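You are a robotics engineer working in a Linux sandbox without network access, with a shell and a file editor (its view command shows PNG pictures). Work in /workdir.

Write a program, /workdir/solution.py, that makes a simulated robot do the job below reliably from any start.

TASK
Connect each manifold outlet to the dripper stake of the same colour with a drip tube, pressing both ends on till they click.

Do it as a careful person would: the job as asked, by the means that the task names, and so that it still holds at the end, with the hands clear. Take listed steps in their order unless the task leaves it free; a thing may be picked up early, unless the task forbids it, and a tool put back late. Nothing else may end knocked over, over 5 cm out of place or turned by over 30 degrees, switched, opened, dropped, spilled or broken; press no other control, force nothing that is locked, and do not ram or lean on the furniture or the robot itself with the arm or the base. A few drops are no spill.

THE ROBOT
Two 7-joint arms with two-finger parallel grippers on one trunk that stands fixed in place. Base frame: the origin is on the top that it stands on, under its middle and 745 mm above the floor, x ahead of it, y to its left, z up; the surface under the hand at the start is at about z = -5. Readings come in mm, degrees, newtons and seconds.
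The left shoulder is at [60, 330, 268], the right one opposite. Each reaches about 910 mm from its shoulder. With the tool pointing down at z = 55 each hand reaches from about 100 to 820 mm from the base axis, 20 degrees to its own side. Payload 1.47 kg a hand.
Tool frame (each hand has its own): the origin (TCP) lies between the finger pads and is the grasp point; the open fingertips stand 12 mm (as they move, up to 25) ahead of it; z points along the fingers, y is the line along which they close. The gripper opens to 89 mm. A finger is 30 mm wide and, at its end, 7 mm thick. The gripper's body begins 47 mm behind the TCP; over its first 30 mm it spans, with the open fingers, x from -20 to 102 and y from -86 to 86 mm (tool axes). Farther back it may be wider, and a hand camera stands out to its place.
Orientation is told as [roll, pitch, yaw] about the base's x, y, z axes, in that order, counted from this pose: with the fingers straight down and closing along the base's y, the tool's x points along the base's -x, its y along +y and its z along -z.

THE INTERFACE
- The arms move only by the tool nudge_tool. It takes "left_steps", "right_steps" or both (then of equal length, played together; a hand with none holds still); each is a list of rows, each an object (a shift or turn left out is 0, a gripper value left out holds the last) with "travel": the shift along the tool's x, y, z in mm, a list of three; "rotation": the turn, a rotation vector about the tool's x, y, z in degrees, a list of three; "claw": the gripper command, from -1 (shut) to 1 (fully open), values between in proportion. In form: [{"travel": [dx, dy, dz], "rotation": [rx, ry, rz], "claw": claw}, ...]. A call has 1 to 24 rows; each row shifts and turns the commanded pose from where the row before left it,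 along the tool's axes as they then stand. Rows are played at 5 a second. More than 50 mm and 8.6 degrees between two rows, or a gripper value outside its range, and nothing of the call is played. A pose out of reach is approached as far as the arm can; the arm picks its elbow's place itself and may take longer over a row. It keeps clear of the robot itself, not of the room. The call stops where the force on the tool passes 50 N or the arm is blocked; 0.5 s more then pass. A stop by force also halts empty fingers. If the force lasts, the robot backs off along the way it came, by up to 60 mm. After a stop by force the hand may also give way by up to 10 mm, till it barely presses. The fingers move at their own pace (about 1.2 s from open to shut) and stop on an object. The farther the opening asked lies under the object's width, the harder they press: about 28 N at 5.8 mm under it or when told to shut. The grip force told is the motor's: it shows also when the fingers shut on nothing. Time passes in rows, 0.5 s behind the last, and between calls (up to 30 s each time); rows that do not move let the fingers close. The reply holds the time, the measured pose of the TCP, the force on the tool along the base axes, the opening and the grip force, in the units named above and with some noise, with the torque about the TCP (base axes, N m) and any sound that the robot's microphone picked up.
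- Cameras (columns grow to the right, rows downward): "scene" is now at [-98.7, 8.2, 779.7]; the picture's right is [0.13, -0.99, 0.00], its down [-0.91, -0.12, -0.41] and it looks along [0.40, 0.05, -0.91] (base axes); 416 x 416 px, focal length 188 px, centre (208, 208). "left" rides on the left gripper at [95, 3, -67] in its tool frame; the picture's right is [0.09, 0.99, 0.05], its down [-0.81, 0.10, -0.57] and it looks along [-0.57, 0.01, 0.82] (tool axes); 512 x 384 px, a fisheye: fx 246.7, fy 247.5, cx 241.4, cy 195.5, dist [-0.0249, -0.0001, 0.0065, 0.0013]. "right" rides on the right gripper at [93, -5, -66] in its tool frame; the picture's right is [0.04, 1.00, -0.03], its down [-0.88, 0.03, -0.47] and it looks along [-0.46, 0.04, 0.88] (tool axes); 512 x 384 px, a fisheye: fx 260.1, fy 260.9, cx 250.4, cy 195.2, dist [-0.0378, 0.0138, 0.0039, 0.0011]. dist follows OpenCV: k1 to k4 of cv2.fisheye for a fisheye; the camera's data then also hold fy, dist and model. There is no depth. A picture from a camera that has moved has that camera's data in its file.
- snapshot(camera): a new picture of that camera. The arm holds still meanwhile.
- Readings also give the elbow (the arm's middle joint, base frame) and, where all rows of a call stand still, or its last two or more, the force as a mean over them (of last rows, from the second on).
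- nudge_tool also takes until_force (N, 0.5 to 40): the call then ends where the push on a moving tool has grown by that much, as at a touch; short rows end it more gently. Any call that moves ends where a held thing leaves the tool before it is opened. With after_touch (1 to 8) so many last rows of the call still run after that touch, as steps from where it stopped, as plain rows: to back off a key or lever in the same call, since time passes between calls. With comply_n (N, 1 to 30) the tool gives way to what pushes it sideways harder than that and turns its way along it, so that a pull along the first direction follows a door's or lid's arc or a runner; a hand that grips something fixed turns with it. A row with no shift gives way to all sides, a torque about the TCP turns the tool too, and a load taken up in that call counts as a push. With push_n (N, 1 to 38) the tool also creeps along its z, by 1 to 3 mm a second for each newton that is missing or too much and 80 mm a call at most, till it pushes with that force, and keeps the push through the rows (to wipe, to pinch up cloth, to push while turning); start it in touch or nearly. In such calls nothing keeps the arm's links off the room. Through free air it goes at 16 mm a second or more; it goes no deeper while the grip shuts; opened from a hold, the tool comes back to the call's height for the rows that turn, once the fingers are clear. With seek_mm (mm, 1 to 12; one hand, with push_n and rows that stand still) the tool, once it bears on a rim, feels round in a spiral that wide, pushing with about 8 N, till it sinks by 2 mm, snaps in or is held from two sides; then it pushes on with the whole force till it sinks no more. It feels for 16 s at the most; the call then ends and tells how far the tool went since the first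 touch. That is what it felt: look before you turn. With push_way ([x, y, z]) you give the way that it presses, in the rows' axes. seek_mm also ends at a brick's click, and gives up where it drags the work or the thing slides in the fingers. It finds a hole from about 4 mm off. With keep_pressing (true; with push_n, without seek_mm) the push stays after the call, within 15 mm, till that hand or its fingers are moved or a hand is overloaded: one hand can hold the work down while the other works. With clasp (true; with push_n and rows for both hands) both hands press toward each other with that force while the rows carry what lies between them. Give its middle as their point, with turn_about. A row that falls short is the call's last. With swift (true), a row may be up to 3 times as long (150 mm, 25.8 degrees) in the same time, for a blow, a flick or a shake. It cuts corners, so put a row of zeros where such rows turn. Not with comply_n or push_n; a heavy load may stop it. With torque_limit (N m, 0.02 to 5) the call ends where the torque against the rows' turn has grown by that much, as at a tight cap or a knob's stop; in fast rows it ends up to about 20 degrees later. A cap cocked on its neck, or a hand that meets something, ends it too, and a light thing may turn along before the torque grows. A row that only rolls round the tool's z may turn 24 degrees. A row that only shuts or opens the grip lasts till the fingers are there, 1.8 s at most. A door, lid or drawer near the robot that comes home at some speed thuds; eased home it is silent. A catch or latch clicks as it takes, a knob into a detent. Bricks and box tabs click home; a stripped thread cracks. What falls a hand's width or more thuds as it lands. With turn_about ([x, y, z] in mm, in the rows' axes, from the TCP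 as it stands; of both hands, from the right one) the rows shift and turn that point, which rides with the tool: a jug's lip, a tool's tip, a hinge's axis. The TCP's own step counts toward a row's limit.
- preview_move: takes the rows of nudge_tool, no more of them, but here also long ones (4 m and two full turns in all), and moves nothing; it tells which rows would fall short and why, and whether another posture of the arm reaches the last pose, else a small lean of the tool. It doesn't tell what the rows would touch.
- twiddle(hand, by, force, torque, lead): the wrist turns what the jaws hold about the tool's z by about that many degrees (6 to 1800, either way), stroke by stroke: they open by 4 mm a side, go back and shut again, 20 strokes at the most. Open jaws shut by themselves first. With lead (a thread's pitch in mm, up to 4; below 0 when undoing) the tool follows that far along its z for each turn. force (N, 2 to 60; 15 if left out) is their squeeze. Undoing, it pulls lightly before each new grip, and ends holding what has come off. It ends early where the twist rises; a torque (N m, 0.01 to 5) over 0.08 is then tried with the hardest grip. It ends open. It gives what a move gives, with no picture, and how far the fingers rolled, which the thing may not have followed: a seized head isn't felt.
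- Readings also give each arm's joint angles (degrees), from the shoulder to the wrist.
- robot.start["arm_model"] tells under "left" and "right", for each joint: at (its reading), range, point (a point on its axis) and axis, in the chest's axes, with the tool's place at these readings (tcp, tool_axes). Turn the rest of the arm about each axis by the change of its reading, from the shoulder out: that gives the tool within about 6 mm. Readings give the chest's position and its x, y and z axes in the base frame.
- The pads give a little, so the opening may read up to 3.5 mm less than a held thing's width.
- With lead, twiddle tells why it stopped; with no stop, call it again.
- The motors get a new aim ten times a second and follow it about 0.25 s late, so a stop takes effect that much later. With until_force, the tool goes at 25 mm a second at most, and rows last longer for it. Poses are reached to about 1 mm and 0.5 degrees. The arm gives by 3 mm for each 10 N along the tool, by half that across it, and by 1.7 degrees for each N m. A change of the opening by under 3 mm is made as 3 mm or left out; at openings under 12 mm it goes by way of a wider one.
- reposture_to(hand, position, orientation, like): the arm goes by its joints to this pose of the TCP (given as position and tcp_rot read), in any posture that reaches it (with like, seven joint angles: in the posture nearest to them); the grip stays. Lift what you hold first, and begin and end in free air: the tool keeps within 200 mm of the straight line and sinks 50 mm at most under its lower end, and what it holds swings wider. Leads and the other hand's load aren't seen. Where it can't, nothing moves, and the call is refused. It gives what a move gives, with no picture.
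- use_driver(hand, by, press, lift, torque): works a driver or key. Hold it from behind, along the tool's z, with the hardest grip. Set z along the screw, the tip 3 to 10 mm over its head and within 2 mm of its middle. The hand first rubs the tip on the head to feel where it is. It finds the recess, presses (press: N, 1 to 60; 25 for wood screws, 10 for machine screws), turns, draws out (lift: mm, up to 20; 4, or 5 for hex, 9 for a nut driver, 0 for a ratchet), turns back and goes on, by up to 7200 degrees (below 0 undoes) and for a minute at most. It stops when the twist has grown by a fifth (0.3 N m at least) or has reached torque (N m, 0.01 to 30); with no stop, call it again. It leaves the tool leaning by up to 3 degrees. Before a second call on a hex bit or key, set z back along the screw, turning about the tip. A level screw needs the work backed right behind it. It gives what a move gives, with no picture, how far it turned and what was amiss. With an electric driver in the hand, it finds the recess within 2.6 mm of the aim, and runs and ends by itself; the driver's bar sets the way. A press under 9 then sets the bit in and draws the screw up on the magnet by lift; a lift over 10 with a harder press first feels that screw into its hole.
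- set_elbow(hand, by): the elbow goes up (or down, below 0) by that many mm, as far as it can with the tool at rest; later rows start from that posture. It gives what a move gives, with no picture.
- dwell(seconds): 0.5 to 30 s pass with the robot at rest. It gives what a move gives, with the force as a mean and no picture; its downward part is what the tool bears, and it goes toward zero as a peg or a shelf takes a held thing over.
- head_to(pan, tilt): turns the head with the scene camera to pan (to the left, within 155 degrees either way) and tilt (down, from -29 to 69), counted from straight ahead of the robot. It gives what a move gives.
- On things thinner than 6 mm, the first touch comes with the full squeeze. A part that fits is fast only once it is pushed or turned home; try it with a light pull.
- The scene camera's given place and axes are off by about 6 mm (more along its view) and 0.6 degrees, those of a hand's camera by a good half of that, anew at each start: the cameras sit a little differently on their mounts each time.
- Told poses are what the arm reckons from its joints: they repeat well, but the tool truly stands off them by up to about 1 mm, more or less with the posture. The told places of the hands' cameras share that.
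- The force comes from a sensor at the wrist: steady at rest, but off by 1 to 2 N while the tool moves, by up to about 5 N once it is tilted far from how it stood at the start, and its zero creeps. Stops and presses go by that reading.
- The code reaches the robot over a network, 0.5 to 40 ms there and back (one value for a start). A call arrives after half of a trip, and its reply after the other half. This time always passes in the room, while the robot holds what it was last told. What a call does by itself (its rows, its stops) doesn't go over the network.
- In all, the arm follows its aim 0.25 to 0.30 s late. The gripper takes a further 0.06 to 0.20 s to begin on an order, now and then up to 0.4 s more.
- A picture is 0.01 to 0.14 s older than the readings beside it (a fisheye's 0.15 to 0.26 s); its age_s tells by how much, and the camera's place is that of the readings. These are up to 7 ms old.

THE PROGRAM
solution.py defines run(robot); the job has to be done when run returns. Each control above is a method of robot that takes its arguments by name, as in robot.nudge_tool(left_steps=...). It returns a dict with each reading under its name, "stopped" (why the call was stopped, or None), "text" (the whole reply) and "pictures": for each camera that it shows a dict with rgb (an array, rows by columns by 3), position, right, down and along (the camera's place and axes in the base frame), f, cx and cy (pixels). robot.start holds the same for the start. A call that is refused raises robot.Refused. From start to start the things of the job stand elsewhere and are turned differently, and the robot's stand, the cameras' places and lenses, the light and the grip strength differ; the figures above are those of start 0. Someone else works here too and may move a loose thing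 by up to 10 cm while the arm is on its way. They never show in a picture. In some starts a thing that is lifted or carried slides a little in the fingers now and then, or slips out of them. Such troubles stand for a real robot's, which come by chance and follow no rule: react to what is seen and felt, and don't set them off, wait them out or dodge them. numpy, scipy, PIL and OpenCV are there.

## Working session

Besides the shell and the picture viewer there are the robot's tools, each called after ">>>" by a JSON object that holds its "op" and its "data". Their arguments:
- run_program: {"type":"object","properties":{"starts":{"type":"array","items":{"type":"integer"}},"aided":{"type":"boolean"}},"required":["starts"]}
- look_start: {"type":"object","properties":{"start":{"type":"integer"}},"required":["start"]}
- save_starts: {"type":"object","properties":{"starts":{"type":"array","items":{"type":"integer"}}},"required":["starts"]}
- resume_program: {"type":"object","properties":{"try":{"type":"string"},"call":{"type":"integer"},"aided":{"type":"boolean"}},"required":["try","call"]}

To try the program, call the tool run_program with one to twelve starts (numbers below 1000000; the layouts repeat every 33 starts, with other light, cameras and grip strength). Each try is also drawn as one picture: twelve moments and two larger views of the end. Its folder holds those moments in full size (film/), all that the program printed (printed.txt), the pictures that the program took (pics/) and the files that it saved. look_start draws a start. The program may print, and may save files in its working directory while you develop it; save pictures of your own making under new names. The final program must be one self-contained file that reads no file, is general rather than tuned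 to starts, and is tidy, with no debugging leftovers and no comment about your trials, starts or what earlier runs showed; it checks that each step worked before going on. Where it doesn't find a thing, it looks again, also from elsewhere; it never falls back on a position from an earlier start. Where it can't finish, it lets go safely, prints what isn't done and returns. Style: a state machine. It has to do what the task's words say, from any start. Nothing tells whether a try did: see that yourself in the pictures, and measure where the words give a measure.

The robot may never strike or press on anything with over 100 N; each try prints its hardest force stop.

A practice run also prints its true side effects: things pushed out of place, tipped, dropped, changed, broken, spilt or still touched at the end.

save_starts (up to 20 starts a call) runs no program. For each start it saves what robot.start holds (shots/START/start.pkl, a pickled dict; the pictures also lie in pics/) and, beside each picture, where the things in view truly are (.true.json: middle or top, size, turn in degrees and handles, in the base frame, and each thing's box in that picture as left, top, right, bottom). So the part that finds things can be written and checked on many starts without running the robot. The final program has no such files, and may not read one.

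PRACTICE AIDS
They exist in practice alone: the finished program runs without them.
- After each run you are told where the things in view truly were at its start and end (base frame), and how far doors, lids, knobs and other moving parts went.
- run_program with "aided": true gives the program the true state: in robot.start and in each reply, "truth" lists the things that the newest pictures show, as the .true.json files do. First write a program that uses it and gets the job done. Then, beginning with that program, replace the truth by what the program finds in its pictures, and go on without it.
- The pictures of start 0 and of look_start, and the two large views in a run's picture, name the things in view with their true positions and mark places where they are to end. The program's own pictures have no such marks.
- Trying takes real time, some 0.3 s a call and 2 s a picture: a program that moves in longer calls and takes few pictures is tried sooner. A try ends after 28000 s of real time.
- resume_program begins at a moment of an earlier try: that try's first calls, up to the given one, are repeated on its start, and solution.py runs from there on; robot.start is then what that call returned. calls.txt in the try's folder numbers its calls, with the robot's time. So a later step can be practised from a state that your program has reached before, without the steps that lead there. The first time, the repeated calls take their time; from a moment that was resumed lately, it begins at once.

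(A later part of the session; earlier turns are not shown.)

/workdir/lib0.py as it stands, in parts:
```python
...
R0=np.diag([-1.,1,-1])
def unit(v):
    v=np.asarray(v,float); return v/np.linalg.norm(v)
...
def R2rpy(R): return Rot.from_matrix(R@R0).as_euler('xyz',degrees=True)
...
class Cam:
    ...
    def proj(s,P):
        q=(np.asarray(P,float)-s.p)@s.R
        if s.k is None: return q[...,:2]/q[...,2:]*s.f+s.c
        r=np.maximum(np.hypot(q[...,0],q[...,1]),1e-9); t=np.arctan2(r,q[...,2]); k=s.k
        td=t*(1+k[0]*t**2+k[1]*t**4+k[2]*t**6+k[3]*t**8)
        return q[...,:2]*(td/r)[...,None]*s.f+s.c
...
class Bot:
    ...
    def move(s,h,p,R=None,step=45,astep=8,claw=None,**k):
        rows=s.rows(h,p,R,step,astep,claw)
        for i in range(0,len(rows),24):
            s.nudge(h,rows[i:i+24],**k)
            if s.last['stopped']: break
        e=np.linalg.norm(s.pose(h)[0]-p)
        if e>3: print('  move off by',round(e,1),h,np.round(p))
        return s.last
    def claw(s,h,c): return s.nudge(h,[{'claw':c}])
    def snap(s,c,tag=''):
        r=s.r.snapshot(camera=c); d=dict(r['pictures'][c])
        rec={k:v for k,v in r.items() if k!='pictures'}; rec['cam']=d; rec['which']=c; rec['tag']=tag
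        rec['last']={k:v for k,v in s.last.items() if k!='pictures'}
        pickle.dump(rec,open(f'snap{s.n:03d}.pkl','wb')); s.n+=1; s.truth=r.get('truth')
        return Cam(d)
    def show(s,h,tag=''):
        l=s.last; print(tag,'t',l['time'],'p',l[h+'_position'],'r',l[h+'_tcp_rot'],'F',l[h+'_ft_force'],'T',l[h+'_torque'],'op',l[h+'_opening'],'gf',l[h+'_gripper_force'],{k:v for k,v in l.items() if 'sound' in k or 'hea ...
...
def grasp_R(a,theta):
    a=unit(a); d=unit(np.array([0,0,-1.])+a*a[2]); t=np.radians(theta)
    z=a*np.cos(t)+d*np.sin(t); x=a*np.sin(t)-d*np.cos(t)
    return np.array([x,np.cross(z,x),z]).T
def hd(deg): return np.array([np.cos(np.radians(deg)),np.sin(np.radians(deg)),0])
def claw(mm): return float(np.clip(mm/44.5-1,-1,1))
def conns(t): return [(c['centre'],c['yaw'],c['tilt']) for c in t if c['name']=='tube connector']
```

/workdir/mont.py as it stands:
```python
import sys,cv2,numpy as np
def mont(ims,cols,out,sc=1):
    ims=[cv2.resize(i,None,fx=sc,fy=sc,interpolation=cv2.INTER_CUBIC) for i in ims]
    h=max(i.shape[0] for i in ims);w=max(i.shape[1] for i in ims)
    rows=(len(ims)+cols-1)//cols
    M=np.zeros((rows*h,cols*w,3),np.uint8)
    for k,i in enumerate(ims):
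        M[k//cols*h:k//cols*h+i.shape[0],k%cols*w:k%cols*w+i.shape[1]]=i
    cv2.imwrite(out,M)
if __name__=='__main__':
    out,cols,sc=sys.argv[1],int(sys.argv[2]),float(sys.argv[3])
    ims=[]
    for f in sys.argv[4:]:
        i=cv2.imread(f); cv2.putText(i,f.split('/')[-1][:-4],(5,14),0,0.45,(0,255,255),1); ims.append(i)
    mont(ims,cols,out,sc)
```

View /workdir/v/a.png

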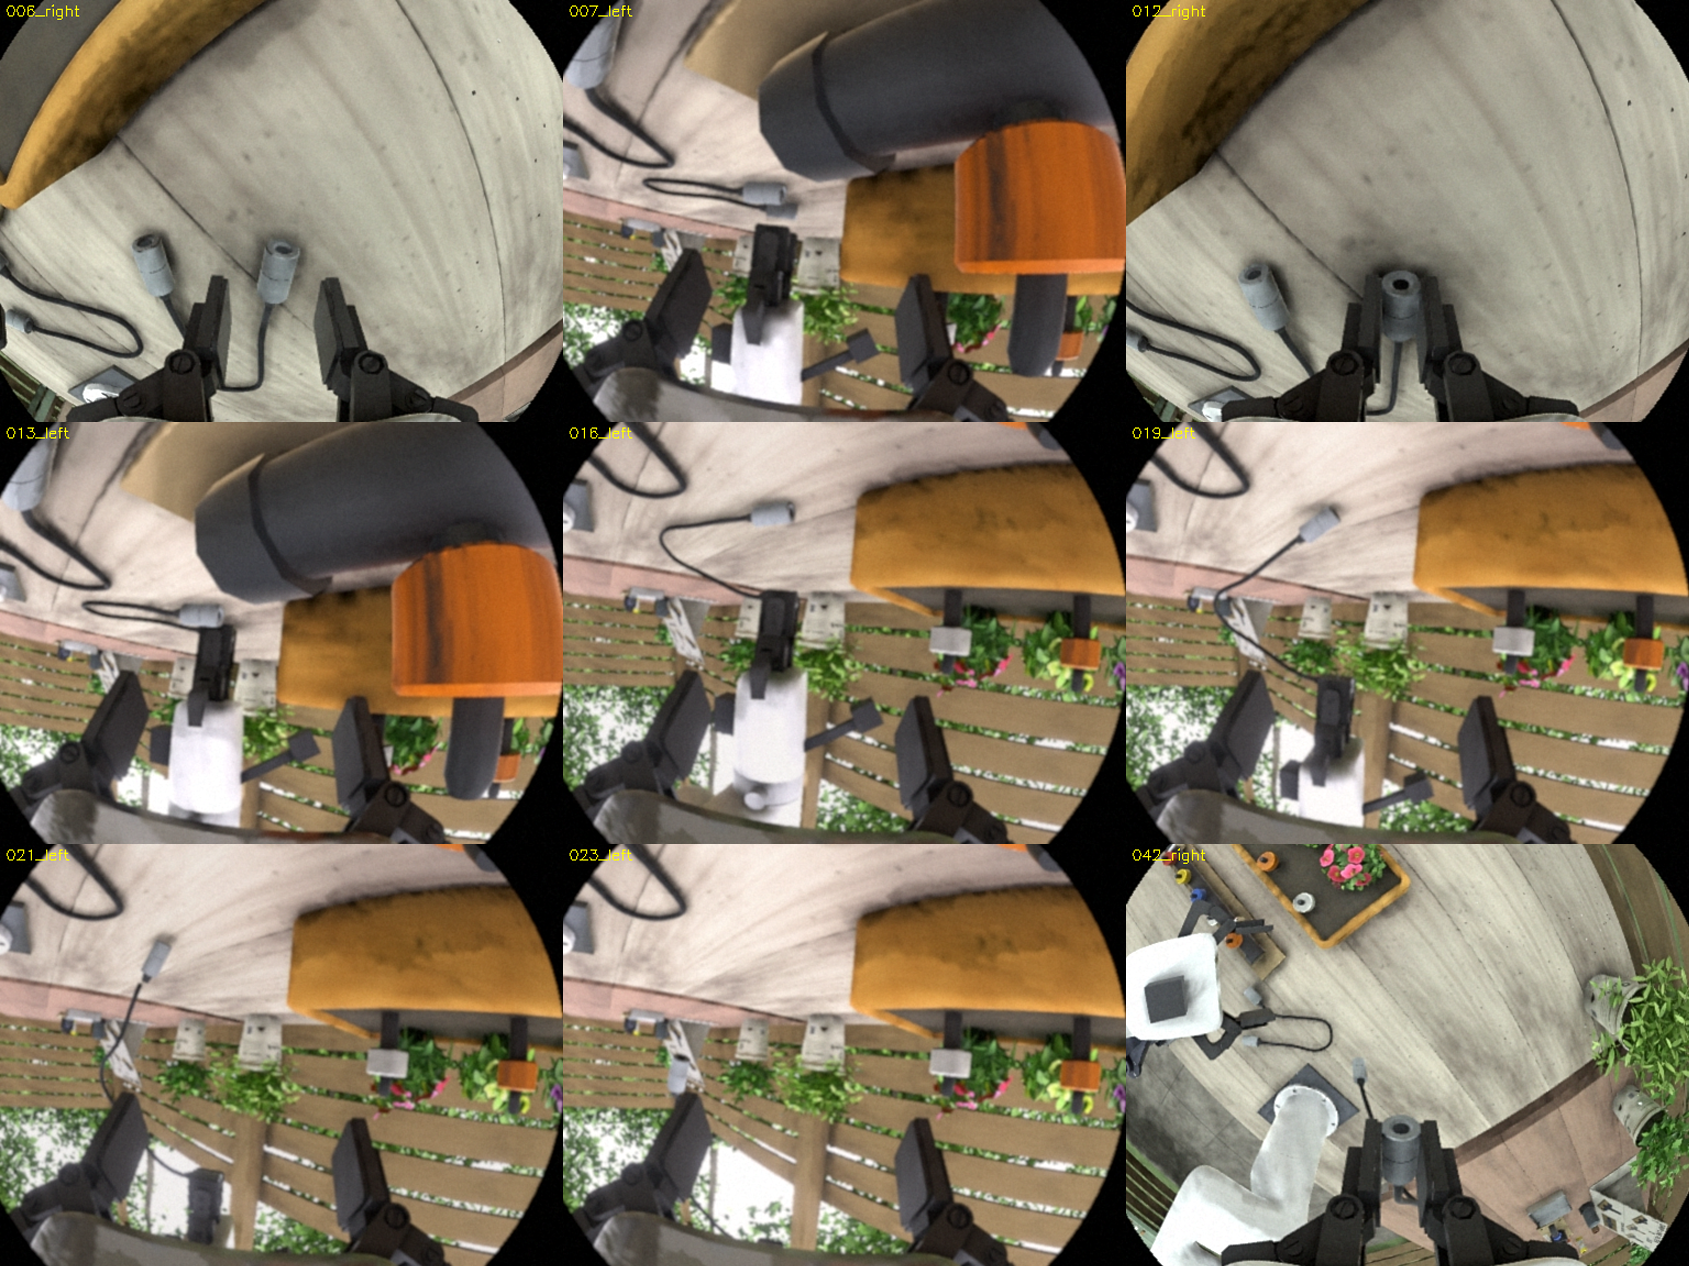

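```bash
cd /workdir; cat >> lib0.py <<'E'
def hold_R(a,d,theta):
    a=unit(a); d=unit(np.asarray(d,float)-a*(a@d)); t=np.radians(theta)
    z=a*np.cos(t)-d*np.sin(t); x=a*np.sin(t)+d*np.cos(t)
    return np.array([x,np.cross(z,x),z]).T
DOWN=np.array([0,0,-1.])
def air(t,lo=25): return [x for x in conns(t) if x[0][2]>lo]
E
cat > e3.py <<'E'
def run(robot):
    b=Bot(robot)
    b.move('left',[300,0,300]); b.move('left',[450,200,300],R0)
    R=hold_R(DOWN,hd(90),5)
    b.last=robot.reposture_to(hand='left',position=[550,220,250],orientation=R2rpy(R).tolist(),like=[10,0,0,100,0,80,100]); print(b.last['left_joint angles'])
    b.move('right',[500,-260,340],grasp_R(hd(-30),90)); b.move('right',[560,-30,330],grasp_R(hd(-90),90)); print(b.last['right_joint angles'])
    b.snap('right')
    for p in ([600,110,200],[500,110,200]):
        b.move('left',p,R); b.snap('left'); print(air(b.truth))
    print([t for t in b.truth if t['name']=='drip tube' and t['top_z']>50])
    b.move('left',[550,160,150],hold_R(DOWN,hd(90),45)); b.snap('left');  b.snap('scene')
E
cat lib0.py e3.py > solution.py; tail -3 runs/004_start0/calls.txt
cat > last.sh <<'E'
#!/bin/bash
# montage of the program's own pictures in the newest run
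D=${4:-$(ls -d runs/* | tail -1)}; F=($(ls $D/pics/*.png | grep -v '/000_')); python3 mont.py v/a.png ${1:-3} ${2:-1} ${F[@]: -${3:-${#F[@]}}}
E
chmod +x last.sh
```

```text
35 30.5 s dwell
36 30.5 s snapshot
37 30.5 s snapshot
```

>>> {"op": "resume_program", "data": {"try": "004_start0", "call": 37, "aided": true}}

```text
start 0: the program ran to its end; ended at 49 s after 13 calls; force stops 0; side effects: drip tube b is still touched; picture: runs/005_start0/film.png
truly, at the start (base frame, mm): drip tube middle [296.0, 395.0, -1.0]; tube connector middle [236.0, 340.0, 3.0], turned 162.0 degrees; tube connector middle [275.0, 305.0, 3.0], turned 150.0 degrees; drip tube middle [353.0, 426.0, 2.0]; tube connector middle [287.0, 363.0, 4.0], turned -43.0 degrees; tube connector middle [357.0, 331.0, 3.0], turned -13.0 degrees; drip tube middle [423.0, 426.0, -1.0]; tube connector middle [439.0, 339.0, 3.0], turned 129.0 degrees; tube connector middle [479.0, 358.0, 3.0], turned 65.0 degrees; drip tube middle [171.0, -215.0, -1.0]; tube connector middle [97.0, -169.0, 3.0], turned -144.0 degrees; tube connector middle [160.0, -122.0, 3.0], turned 0.0 degrees; drip tube middle [255.0, -307.0, -1.0]; tube connector middle [288.0, -222.0, 3.0], turned 140.0 degrees; tube connector middle [336.0, -266.0, 3.0], turned -42.0 degrees
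truly, at the end (base frame, mm): drip tube middle [296.0, 395.0, -1.0]; tube connector middle [236.0, 340.0, 3.0], turned 162.0 degrees; tube connector middle [275.0, 305.0, 3.0], turned 150.0 degrees; drip tube middle [353.0, 426.0, 2.0]; tube connector middle [287.0, 363.0, 4.0], turned -43.0 degrees; drip tube middle [423.0, 426.0, -1.0]; drip tube middle [171.0, -215.0, -1.0]; tube connector middle [97.0, -169.0, 3.0], turned -144.0 degrees; tube connector middle [160.0, -122.0, 3.0], turned 0.0 degrees; drip tube middle [559.0, 66.0, 226.0]; tube connector middle [598.0, 57.0, 99.0], turned -163.0 degrees; tube connector middle [560.0, -26.0, 310.0], turned -27.0 degrees; white daisy plant middle [667.0, 559.0, 154.0], turned -3.0 degrees; white daisy nursery pot middle [670.0, 565.0, 56.0], turned -96.0 degrees
[21.1, 4.7, -10.9, 108.2, 6.4, 66.3, 97.8]
[13.7, 24.5, 24.5, 69.9, -10.1, 87.9, 127.0]
[([596.0, -2.0, 121.0], -178.0, 36), ([560.0, -27.0, 310.0], -27.0, 93)]
[([587.0, 73.0, 98.0], -142.0, 20), ([560.0, -26.0, 310.0], -28.0, 93)]
[{'name': 'drip tube', 'centre': [546.0, 68.0, 226.0], 'corners': [[533.0, 99.0, 201.0], [520.0, 96.0, 232.0], [560.0, -9.0, 309.0], [560.0, -9.0, 309.0]], 'top_z': 309.0}]
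```

```bash
cd /workdir; ./last.sh 3 1
```

```text
(no output)
```

View /workdir/v/a.png

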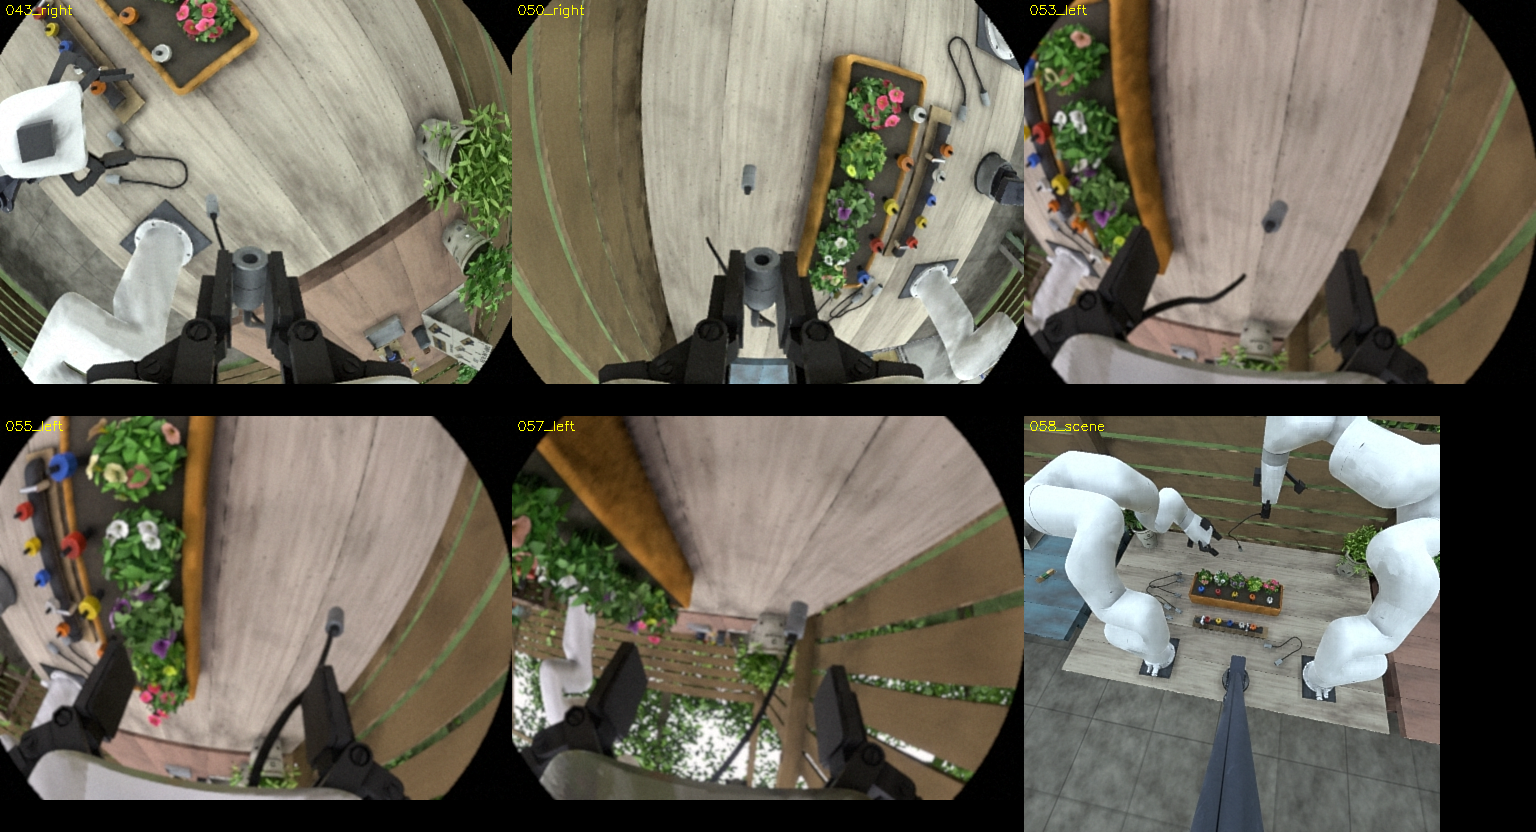

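```bash
cd /workdir; cat > t1.py <<'E'
from lib0 import *
import json
from mont import mont
np.set_printoptions(precision=2,suppress=True,linewidth=200)
ims=[]
for s in range(20):
    st=pickle.load(open(f'shots/{s}/start.pkl','rb'))
    for c in ['left','right']:
        C=Cam(st['pictures'][c]); T=json.load(open(f'shots/{s}/pics/000_{c}.true.json'))['things']
        im=cv2.GaussianBlur(C.rgb.astype(np.float32),(0,0),.8); out=[]
        for t in T:
            if t['name']=='tube connector':
                u,v=np.round(C.proj(t['centre'])).astype(int)
                if 60<u<450 and 20<v<240 and np.linalg.norm(C.p-t['centre'])<480:
                    bg=np.median(im[v-20:v+20,u-20:u+20].reshape(-1,3),0); f=im[v,u]; l=np.log(f/bg)
                    out.append(np.r_[bg,f,l[2]-l[0],l[1]-(l[0]+l[2])/2,l.mean()])
        if out: print(s,c[0],len(out),np.median(out,0))
    C=Cam(st['pictures']['scene']); X,Y=np.meshgrid(np.arange(850,-100,-3.),np.arange(750,-750,-3.),indexing='ij')
    uv=C.proj(np.stack([X,Y,0*X],-1)).astype(np.float32); im=cv2.remap(np.ascontiguousarray(C.rgb[...,::-1]),uv,None,cv2.INTER_CUBIC)
    names=set()
    for c in ['left','right','scene']:
      for t in json.load(open(f'shots/{s}/pics/000_{c}.true.json'))['things']:
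        names.add(t['name'])
        if t['name']=='tube connector': cv2.circle(im,(int((750-t['centre'][1])/3),int((850-t['centre'][0])/3)),7,(0,0,255)); sz=t['size'],t['foot_top_z']
    print('   ',sz)
    cv2.putText(im,str(s),(5,20),0,.7,(0,255,255),2);ims.append(im)
mont(ims,4,'v/a.png')
E
python3 t1.py
```

```text
0 l 6 [152.27 141.51 133.41 161.92 162.57 173.     0.2   -0.02   0.12]
0 r 2 [184.45 183.85 168.67 167.16 180.53 180.99   0.17  -0.    -0.01]
    ([17.0, 17.0, 38.0], [-5.0, 12.0])
1 l 3 [155.01 162.38 138.12 163.44 186.34 181.61   0.21  -0.02   0.21]
1 r 4 [147.04 146.26 132.68 158.81 174.03 176.49   0.21  -0.01   0.18]
    ([17.0, 17.0, 37.0], [-4.0, 13.0])
2 l 2 [163.38 151.16 120.54 165.56 158.59 162.14   0.28  -0.11   0.12]
2 r 2 [172.18 165.55 124.75 140.51 141.92 139.4    0.31  -0.11  -0.08]
    ([16.0, 16.0, 36.0], [-8.0, 8.0])
3 l 2 [146.69 125.03  96.84 149.92 140.16 135.43   0.31  -0.06   0.16]
3 r 2 [183.91 164.21 135.78 169.55 168.25 166.86   0.29  -0.04   0.05]
    ([16.0, 16.0, 37.0], [-5.0, 12.0])
4 l 4 [135.93 140.7  114.5  170.81 188.22 185.37   0.24  -0.06   0.32]
4 r 3 [152.68 142.77 135.   173.05 171.56 189.74   0.2   -0.04   0.22]
    ([16.0, 16.0, 36.0], [-5.0, 11.0])
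5 l 2 [121.93 106.46  90.86 145.44 140.54 133.88   0.21  -0.     0.28]
5 r 5 [139.83 139.12 125.38 150.53 163.9  165.6    0.22  -0.01   0.12]
    ([16.0, 16.0, 37.0], [-3.0, 13.0])
6 l 1 [157.48 138.07 135.2  163.96 152.59 162.5    0.14  -0.01   0.11]
6 r 3 [164.51 157.81 137.26 163.82 168.49 158.88   0.15  -0.02   0.07]
    ([16.0, 16.0, 36.0], [-1.0, 16.0])
7 l 4 [198.72 204.15 165.21 193.68 206.69 195.34   0.21  -0.05   0.05]
7 r 1 [185.09 161.76 145.13 167.87 153.73 156.41   0.17  -0.04  -0.02]
    ([16.0, 16.0, 35.0], [-8.0, 7.0])
8 l 4 [139.81 133.15 105.17 143.64 144.31 143.9    0.3   -0.09   0.16]
8 r 5 [156.   153.   125.3  161.28 165.74 170.34   0.27  -0.08   0.15]
    ([17.0, 17.0, 38.0], [-9.0, 8.0])
9 l 3 [157.33 138.94 131.1  155.27 148.53 160.17   0.21  -0.03   0.04]
9 r 1 [165.86 163.36 154.52 130.82 135.92 140.28   0.14  -0.02  -0.17]
    ([17.0, 17.0, 38.0], [-3.0, 14.0])
10 l 4 [148.73 139.29 126.64 148.82 148.26 156.13   0.21  -0.03   0.07]
10 r 2 [170.59 146.21 132.56 170.97 157.78 169.77   0.25  -0.05   0.11]
    ([16.0, 16.0, 36.0], [-8.0, 8.0])
11 r 2 [173.96 160.25 134.12 161.81 160.57 163.97   0.28  -0.06   0.05]
    ([16.0, 16.0, 36.0], [-7.0, 9.0])
12 l 4 [126.32 121.53 102.41 177.62 180.2  200.09   0.34  -0.11   0.48]
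12 r 3 [165.66 148.18 126.7  194.91 185.97 194.14   0.25  -0.08   0.27]
    ([17.0, 17.0, 37.0], [-5.0, 12.0])
13 l 5 [145.22 155.49 133.58 172.51 191.78 188.95   0.21  -0.06   0.21]
13 r 4 [159.74 141.9  125.96 159.46 149.96 154.61   0.21  -0.05   0.08]
    ([16.0, 16.0, 35.0], [-6.0, 10.0])
14 l 4 [133.2  139.08 117.8  123.66 135.76 137.76   0.24  -0.05   0.03]
    ([16.0, 16.0, 35.0], [-2.0, 14.0])
15 l 3 [134.2  118.93 104.54 153.47 152.41 169.3    0.32  -0.07   0.2 ]
15 r 4 [131.94 137.21 113.85 138.27 152.76 149.14   0.23  -0.05   0.12]
    ([17.0, 17.0, 38.0], [-3.0, 14.0])
16 l 4 [124.89 127.11 113.92 131.36 143.21 141.75   0.19  -0.01   0.1 ]
16 r 2 [151.67 144.36 126.04 145.68 155.08 147.85   0.2    0.01   0.06]
    ([17.0, 17.0, 38.0], [-1.0, 16.0])
17 l 3 [128.03 118.13 107.84 132.39 133.61 142.95   0.23  -0.03   0.15]
17 r 3 [153.36 142.83 138.91 150.95 157.59 173.99   0.23  -0.03   0.04]
    ([16.0, 16.0, 36.0], [0.0, 16.0])
18 l 4 [141.   142.42 112.28 142.25 147.53 140.22   0.24  -0.06   0.13]
18 r 1 [165.25 145.31 112.4  165.25 153.54 144.98   0.25  -0.07   0.1 ]
    ([16.0, 16.0, 36.0], [-2.0, 14.0])
19 l 5 [146.45 134.49 100.71 169.94 167.87 165.57   0.32  -0.1    0.31]
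19 r 4 [144.84 143.26 115.47 152.62 156.06 158.07   0.28  -0.1    0.13]
    ([16.0, 16.0, 37.0], [-3.0, 13.0])
```

View /workdir/v/a.png

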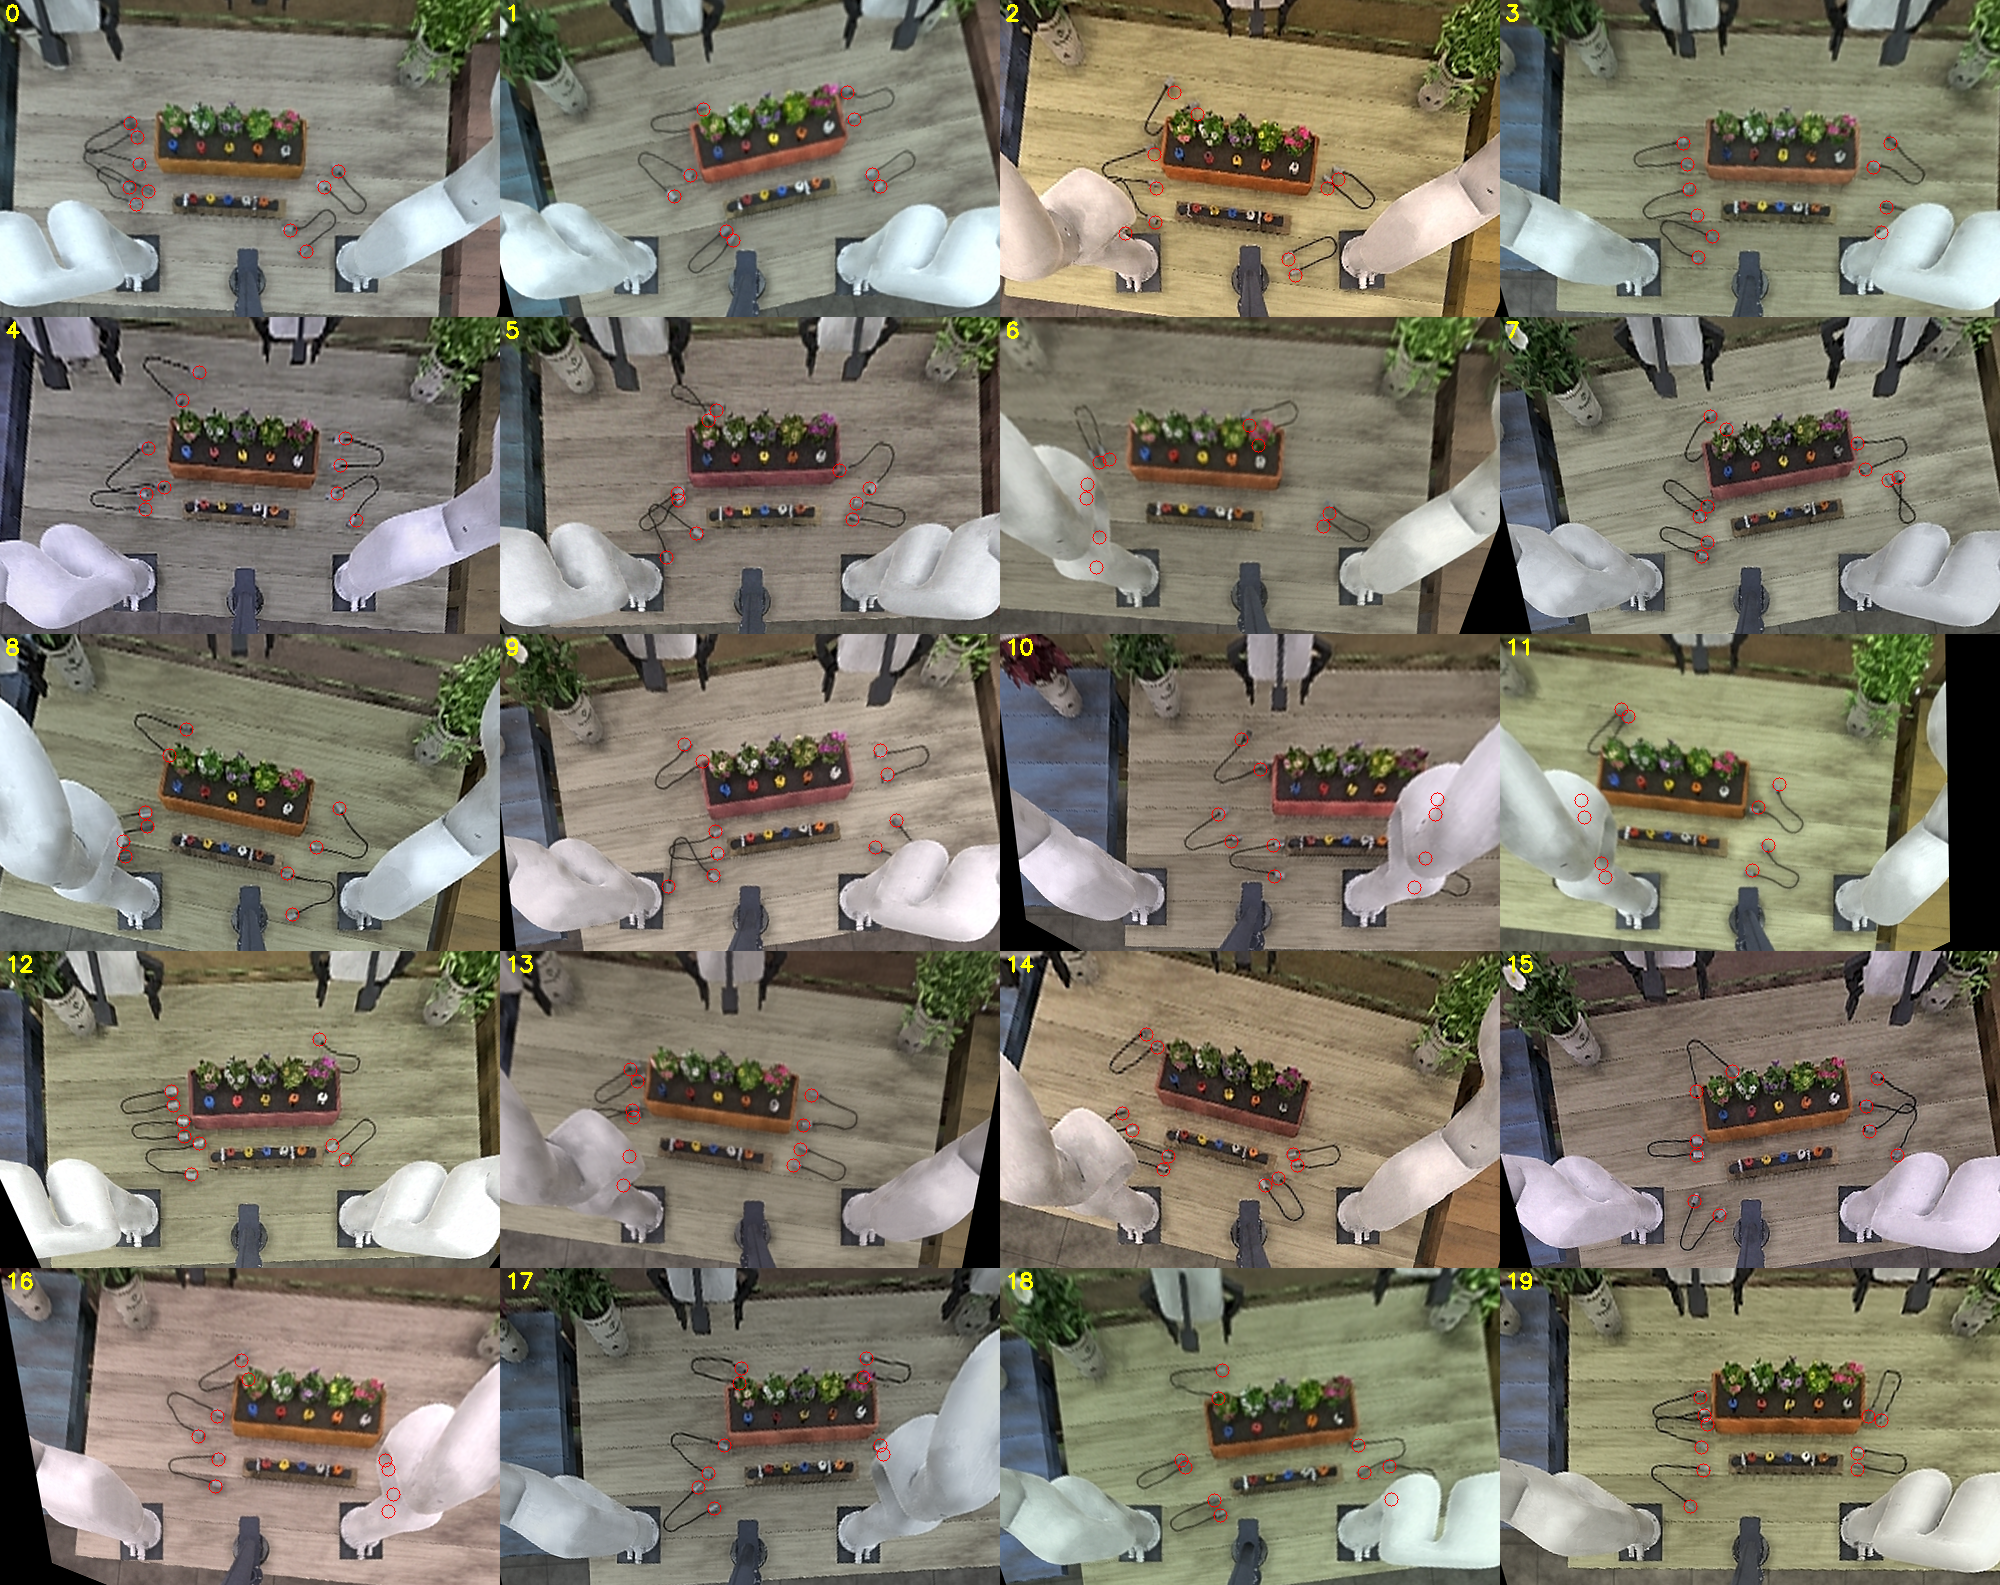

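```bash
cd /workdir; cat >> lib0.py <<'E'
GRIP=np.array([2,0,19.])
def tubes(t): return [x['corners'] for x in t if x['name']=='drip tube' and x['top_z']>50]
E
cat > e4.py <<'E'
def run(robot):
    b=Bot(robot); h='left'
    R=hold_R([0,-.185,-.94],hd(90),25)
    b.move(h,[590,170,130],R,claw=claw(70)); robot.dwell(seconds=1.5); b.snap(h); print(air(b.truth),tubes(b.truth))
    c=np.array(min(air(b.truth),key=lambda x:x[0][2])[0])+4*unit([.29,-.185,-.94])
    p=c-R@GRIP
    b.move(h,p+[0,45,0],step=20); b.snap(h); print(air(b.truth))
    b.move(h,p,step=10); b.snap(h); print(air(b.truth))
    b.claw(h,-1); b.show(h); b.snap(h); print(air(b.truth))
    R=hold_R(DOWN,hd(90),25)
    b.move(h,[560,110,260],R,step=25); robot.dwell(seconds=1); b.snap(h); b.snap('scene'); print(air(b.truth),tubes(b.truth))
    h='right'
    b.move(h,[560,0,170],hold_R(DOWN,hd(-90),40),step=25); robot.dwell(seconds=1); b.snap('scene'); print(air(b.truth),tubes(b.truth))
    b.claw(h,claw(70)); print(b.last['text'][-300:])
    b.move(h,[560,-130,170],step=25); robot.dwell(seconds=2); b.snap('scene'); b.snap(h); b.snap('left'); print(air(b.truth),tubes(b.truth))
E
cat lib0.py e4.py > solution.py; tail -1 runs/005_start0/calls.txt
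```

```text
50 48.7 s snapshot
```

>>> {"op": "resume_program", "data": {"try": "005_start0", "call": 50, "aided": true}}

```text
start 0: the program ran to its end; ended at 71 s after 22 calls; force stops 0; side effects: drip tube b was dropped, not set down; picture: runs/006_start0/film.png
truly, at the start (base frame, mm): drip tube middle [296.0, 395.0, -1.0]; tube connector middle [236.0, 340.0, 3.0], turned 162.0 degrees; tube connector middle [275.0, 305.0, 3.0], turned 150.0 degrees; drip tube middle [353.0, 426.0, 2.0]; tube connector middle [287.0, 363.0, 4.0], turned -43.0 degrees; tube connector middle [357.0, 331.0, 3.0], turned -13.0 degrees; drip tube middle [423.0, 426.0, -1.0]; tube connector middle [439.0, 339.0, 3.0], turned 129.0 degrees; tube connector middle [479.0, 358.0, 3.0], turned 65.0 degrees; drip tube middle [171.0, -215.0, -1.0]; tube connector middle [97.0, -169.0, 3.0], turned -144.0 degrees; tube connector middle [160.0, -122.0, 3.0], turned 0.0 degrees; drip tube middle [255.0, -307.0, -1.0]; tube connector middle [288.0, -222.0, 3.0], turned 140.0 degrees; tube connector middle [336.0, -266.0, 3.0], turned -42.0 degrees
truly, at the end (base frame, mm): drip tube middle [296.0, 395.0, -1.0]; drip tube middle [353.0, 426.0, 2.0]; drip tube middle [423.0, 426.0, -1.0]; tube connector middle [479.0, 358.0, 3.0], turned 65.0 degrees; drip tube middle [171.0, -215.0, -1.0]; tube connector middle [97.0, -169.0, 3.0], turned -144.0 degrees; tube connector middle [160.0, -122.0, 3.0], turned 0.0 degrees; drip tube middle [499.0, 81.0, 39.0]; tube connector middle [576.0, 61.0, 8.0], turned -163.0 degrees; tube connector middle [566.0, 35.0, 10.0], turned -173.0 degrees; lobelia plant middle [620.0, -496.0, 115.0], turned -3.0 degrees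; lobelia nursery pot middle [622.0, -494.0, 56.0], turned -64.0 degrees
[([598.0, 50.0, 106.0], -171.0, 20), ([560.0, -27.0, 309.0], -24.0, 90)] [[[556.0, 105.0, 217.0], [540.0, 98.0, 249.0], [560.0, -10.0, 309.0], [560.0, -10.0, 309.0]]]
[([598.0, 50.0, 106.0], -171.0, 20), ([560.0, -27.0, 310.0], -24.0, 90)]
[([599.0, 37.0, 108.0], -171.0, 20), ([560.0, -27.0, 310.0], -24.0, 90)]
 t 58.6 p [599.9, 58.9, 118.2] r [-0.1, -36.2, -89.7] F [0.1, 0.1, -0.2] T [-0.03, 0.01, 0.0] op 0.0 gf 21.5 {}
[([599.0, 26.0, 114.0], -173.0, 28), ([560.0, -27.0, 310.0], -24.0, 90)]
[([571.0, 67.0, 192.0], 121.0, 11), ([560.0, -27.0, 310.0], -23.0, 90)] [[[552.0, 110.0, 315.0], [516.0, 96.0, 324.0], [560.0, -10.0, 309.0], [560.0, -10.0, 309.0]]]
[([587.0, 82.0, 111.0], 104.0, 6), ([560.0, 16.0, 158.0], 89.0, 51)] [[[596.0, 96.0, 256.0], [560.0, 29.0, 168.0], [560.0, 29.0, 168.0], [607.0, 96.0, 229.0]]]
nt angles: [-10.5, 24.1, 38.6, 110.9, 35.9, 38.3, 86.8]
right_elbow: [221.2, -326.9, 518.9]
right joints allow a turn about the tool's z of: [90.0, -320.0]
chest position: [-0.1, 0.1, 268.1]
chest axes: [[1.0, 0.0, 0.0], [0.0, 1.0, 0.0], [0.0, 0.0, 1.0]]
head pan, tilt: [7.6, 66.0]
heard: thud, thud
[] [[[469.0, 118.0, 55.0], [454.0, 77.0, 63.0], [552.0, 40.0, 16.0], [562.0, 70.0, 13.0]]]
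```

```bash
cd /workdir; ./last.sh 4 0.95 10
```

```text
(no output)
```

View /workdir/v/a.png

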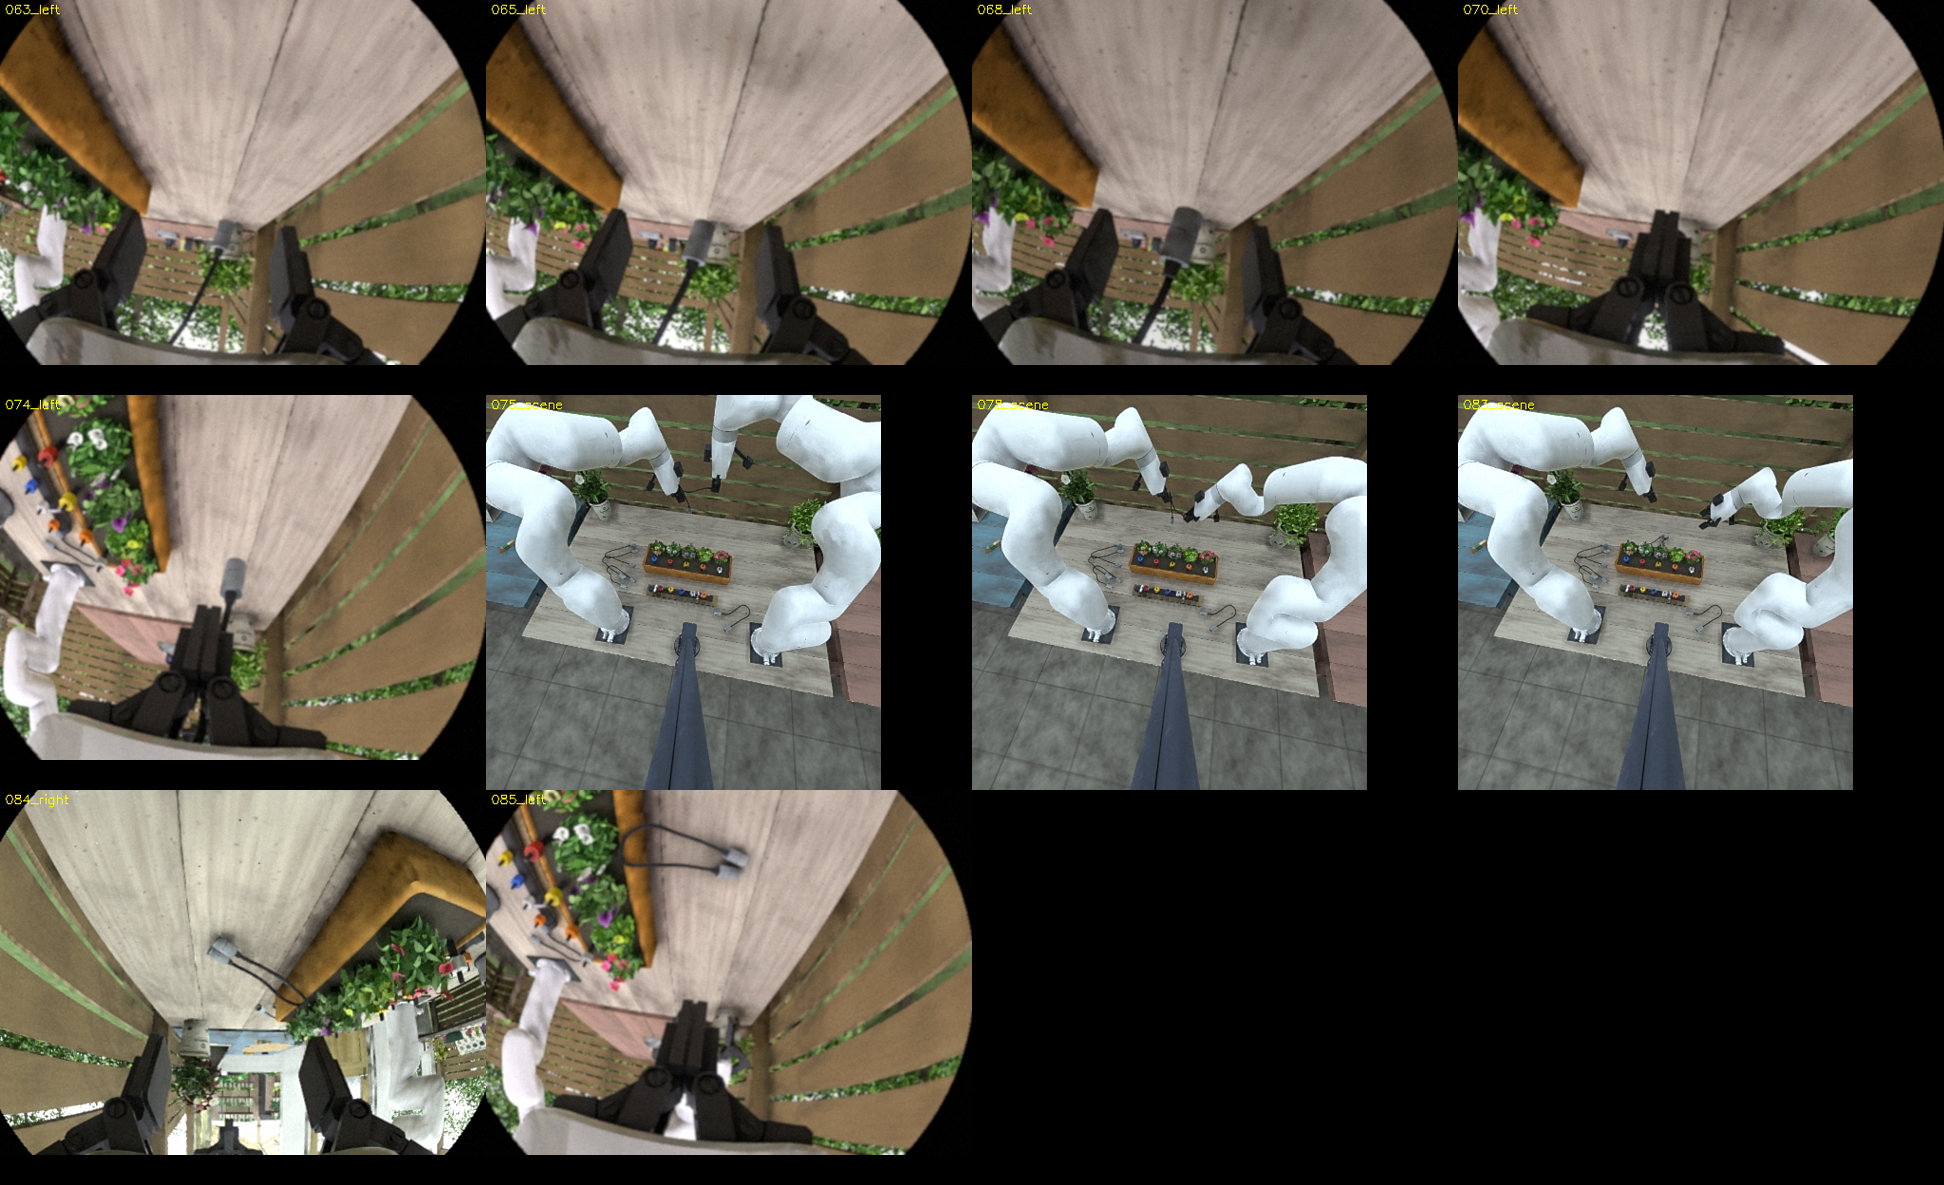

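```bash
cd /workdir; sed -i 's/GRIP=np.array(\[2,0,19.\])/GRIP=np.array([0,0,19.])/' lib0.py
cat > e4.py <<'E'
def run(robot):
    b=Bot(robot); h='left'
    b.move(h,[560,200,160],hold_R(DOWN,hd(90),10),claw=claw(70)); robot.dwell(seconds=1.5); b.snap(h); print(air(b.truth),tubes(b.truth))
    b.move(h,[650,170,190],hold_R(DOWN,hd(70),10)); b.snap(h); print(air(b.truth))
    R=hold_R([0,-.34,-.94],hd(90),35)
    b.move(h,[590,170,130],R); b.snap(h); print(air(b.truth),tubes(b.truth))
    c=np.array(min(air(b.truth),key=lambda x:x[0][2])[0])+4*unit([.2,-.3,-.94])
    p=c-R@GRIP
    b.move(h,p+[0,45,0],step=20)
    b.move(h,p,step=10); b.snap(h); print(air(b.truth))
    b.claw(h,-1); b.show(h); b.snap(h); print(air(b.truth))
    if b.last['left_opening']<10: return
    R=hold_R(DOWN,hd(90),35)
    b.move(h,[560,110,260],R,step=25); robot.dwell(seconds=1); b.snap(h); b.snap('scene'); print(air(b.truth),tubes(b.truth))
    h='right'
    b.move(h,[560,0,190],hold_R(DOWN,hd(-90),40),step=25); robot.dwell(seconds=1); b.snap('scene'); print(air(b.truth),tubes(b.truth))
    b.claw(h,claw(70)); b.show(h)
    b.move(h,[560,-130,190],step=25); robot.dwell(seconds=2); b.snap('scene'); b.snap(h); b.snap('left'); print(air(b.truth),tubes(b.truth))
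    b.move('left',[560,110,300],hold_R(DOWN,hd(90),0),step=25); robot.dwell(seconds=2); b.snap(h); b.snap('left'); print(air(b.truth),tubes(b.truth))
E
cat lib0.py e4.py > solution.py
```

```text
(no output)
```

>>> {"op": "resume_program", "data": {"try": "005_start0", "call": 50, "aided": true}}

```text
start 0: the program ran to its end; ended at 80 s after 29 calls; force stops 0; side effects: drip tube a is still touched; picture: runs/007_start0/film.png
truly, at the start (base frame, mm): drip tube middle [296.0, 395.0, -1.0]; tube connector middle [236.0, 340.0, 3.0], turned 162.0 degrees; tube connector middle [275.0, 305.0, 3.0], turned 150.0 degrees; drip tube middle [353.0, 426.0, 2.0]; tube connector middle [287.0, 363.0, 4.0], turned -43.0 degrees; tube connector middle [357.0, 331.0, 3.0], turned -13.0 degrees; drip tube middle [423.0, 426.0, -1.0]; tube connector middle [439.0, 339.0, 3.0], turned 129.0 degrees; tube connector middle [479.0, 358.0, 3.0], turned 65.0 degrees; drip tube middle [171.0, -215.0, -1.0]; tube connector middle [97.0, -169.0, 3.0], turned -144.0 degrees; tube connector middle [160.0, -122.0, 3.0], turned 0.0 degrees; drip tube middle [255.0, -307.0, -1.0]; tube connector middle [288.0, -222.0, 3.0], turned 140.0 degrees; tube connector middle [336.0, -266.0, 3.0], turned -42.0 degrees
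truly, at the end (base frame, mm): drip tube middle [296.0, 395.0, -1.0]; tube connector middle [236.0, 340.0, 3.0], turned 162.0 degrees; tube connector middle [275.0, 305.0, 3.0], turned 150.0 degrees; drip tube middle [353.0, 426.0, 2.0]; tube connector middle [287.0, 363.0, 4.0], turned -43.0 degrees; tube connector middle [357.0, 331.0, 3.0], turned -13.0 degrees; drip tube middle [423.0, 426.0, -1.0]; tube connector middle [439.0, 339.0, 3.0], turned 129.0 degrees; tube connector middle [479.0, 358.0, 3.0], turned 65.0 degrees; drip tube middle [171.0, -215.0, -1.0]; tube connector middle [97.0, -169.0, 3.0], turned -144.0 degrees; tube connector middle [160.0, -122.0, 3.0], turned 0.0 degrees; drip tube middle [555.0, 19.0, 284.0]; tube connector middle [560.0, 107.0, 284.0], turned -173.0 degrees; tube connector middle [560.0, 32.0, 167.0], turned 177.0 degrees; lobelia plant middle [620.0, -496.0, 115.0], turned -3.0 degrees
[([598.0, 50.0, 106.0], -171.0, 20), ([560.0, -27.0, 309.0], -24.0, 90)] [[[556.0, 105.0, 217.0], [540.0, 98.0, 249.0], [560.0, -10.0, 309.0], [560.0, -10.0, 309.0]]]
[([598.0, 50.0, 106.0], -171.0, 20), ([560.0, -27.0, 310.0], -23.0, 90)]
[([599.0, 50.0, 106.0], -171.0, 20), ([560.0, -26.0, 309.0], -24.0, 90)] [[[560.0, 103.0, 212.0], [540.0, 98.0, 249.0], [560.0, -10.0, 309.0], [560.0, -10.0, 309.0]]]
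[([599.0, 50.0, 106.0], -171.0, 20), ([560.0, -26.0, 309.0], -25.0, 90)]
 t 63.1 p [600.2, 64.6, 113.1] r [0.5, -54.6, -90.4] F [-0.3, 0.3, 0.1] T [-0.02, -0.04, 0.05] op 16.8 gf 27.1 {}
[([600.0, 50.0, 106.0], -172.0, 18), ([560.0, -26.0, 309.0], -25.0, 90)]
[([560.0, 99.0, 248.0], -172.0, 1), ([560.0, -26.0, 309.0], -21.0, 90)] [[[559.0, 99.0, 266.0], [528.0, 101.0, 374.0], [560.0, -10.0, 309.0], [560.0, -10.0, 309.0]]]
[([560.0, 99.0, 248.0], -172.0, 1), ([560.0, 15.0, 178.0], 88.0, 51)] [[[560.0, 99.0, 265.0], [557.0, 96.0, 289.0], [506.0, 27.0, 290.0], [561.0, 28.0, 188.0]]]
 t 71.6 p [560.2, -0.8, 190.5] r [-0.2, -39.9, 89.9] F [0.2, -0.3, -0.2] T [0.05, 0.02, 0.02] op 70.5 gf 0.0 {}
[([560.0, 99.0, 248.0], -172.0, 1), ([561.0, 47.0, 188.0], -179.0, 10)] [[[560.0, 99.0, 265.0], [560.0, 99.0, 265.0], [557.0, 2.0, 317.0], [557.0, 2.0, 311.0]]]
[([560.0, 107.0, 284.0], -173.0, 36), ([560.0, 32.0, 167.0], 177.0, 15)] [[[560.0, 97.0, 297.0], [560.0, 97.0, 297.0], [553.0, -27.0, 290.0], [553.0, -27.0, 290.0]]]
```

```bash
cd /workdir; ./last.sh 4 0.9 12
```

```text
(no output)
```

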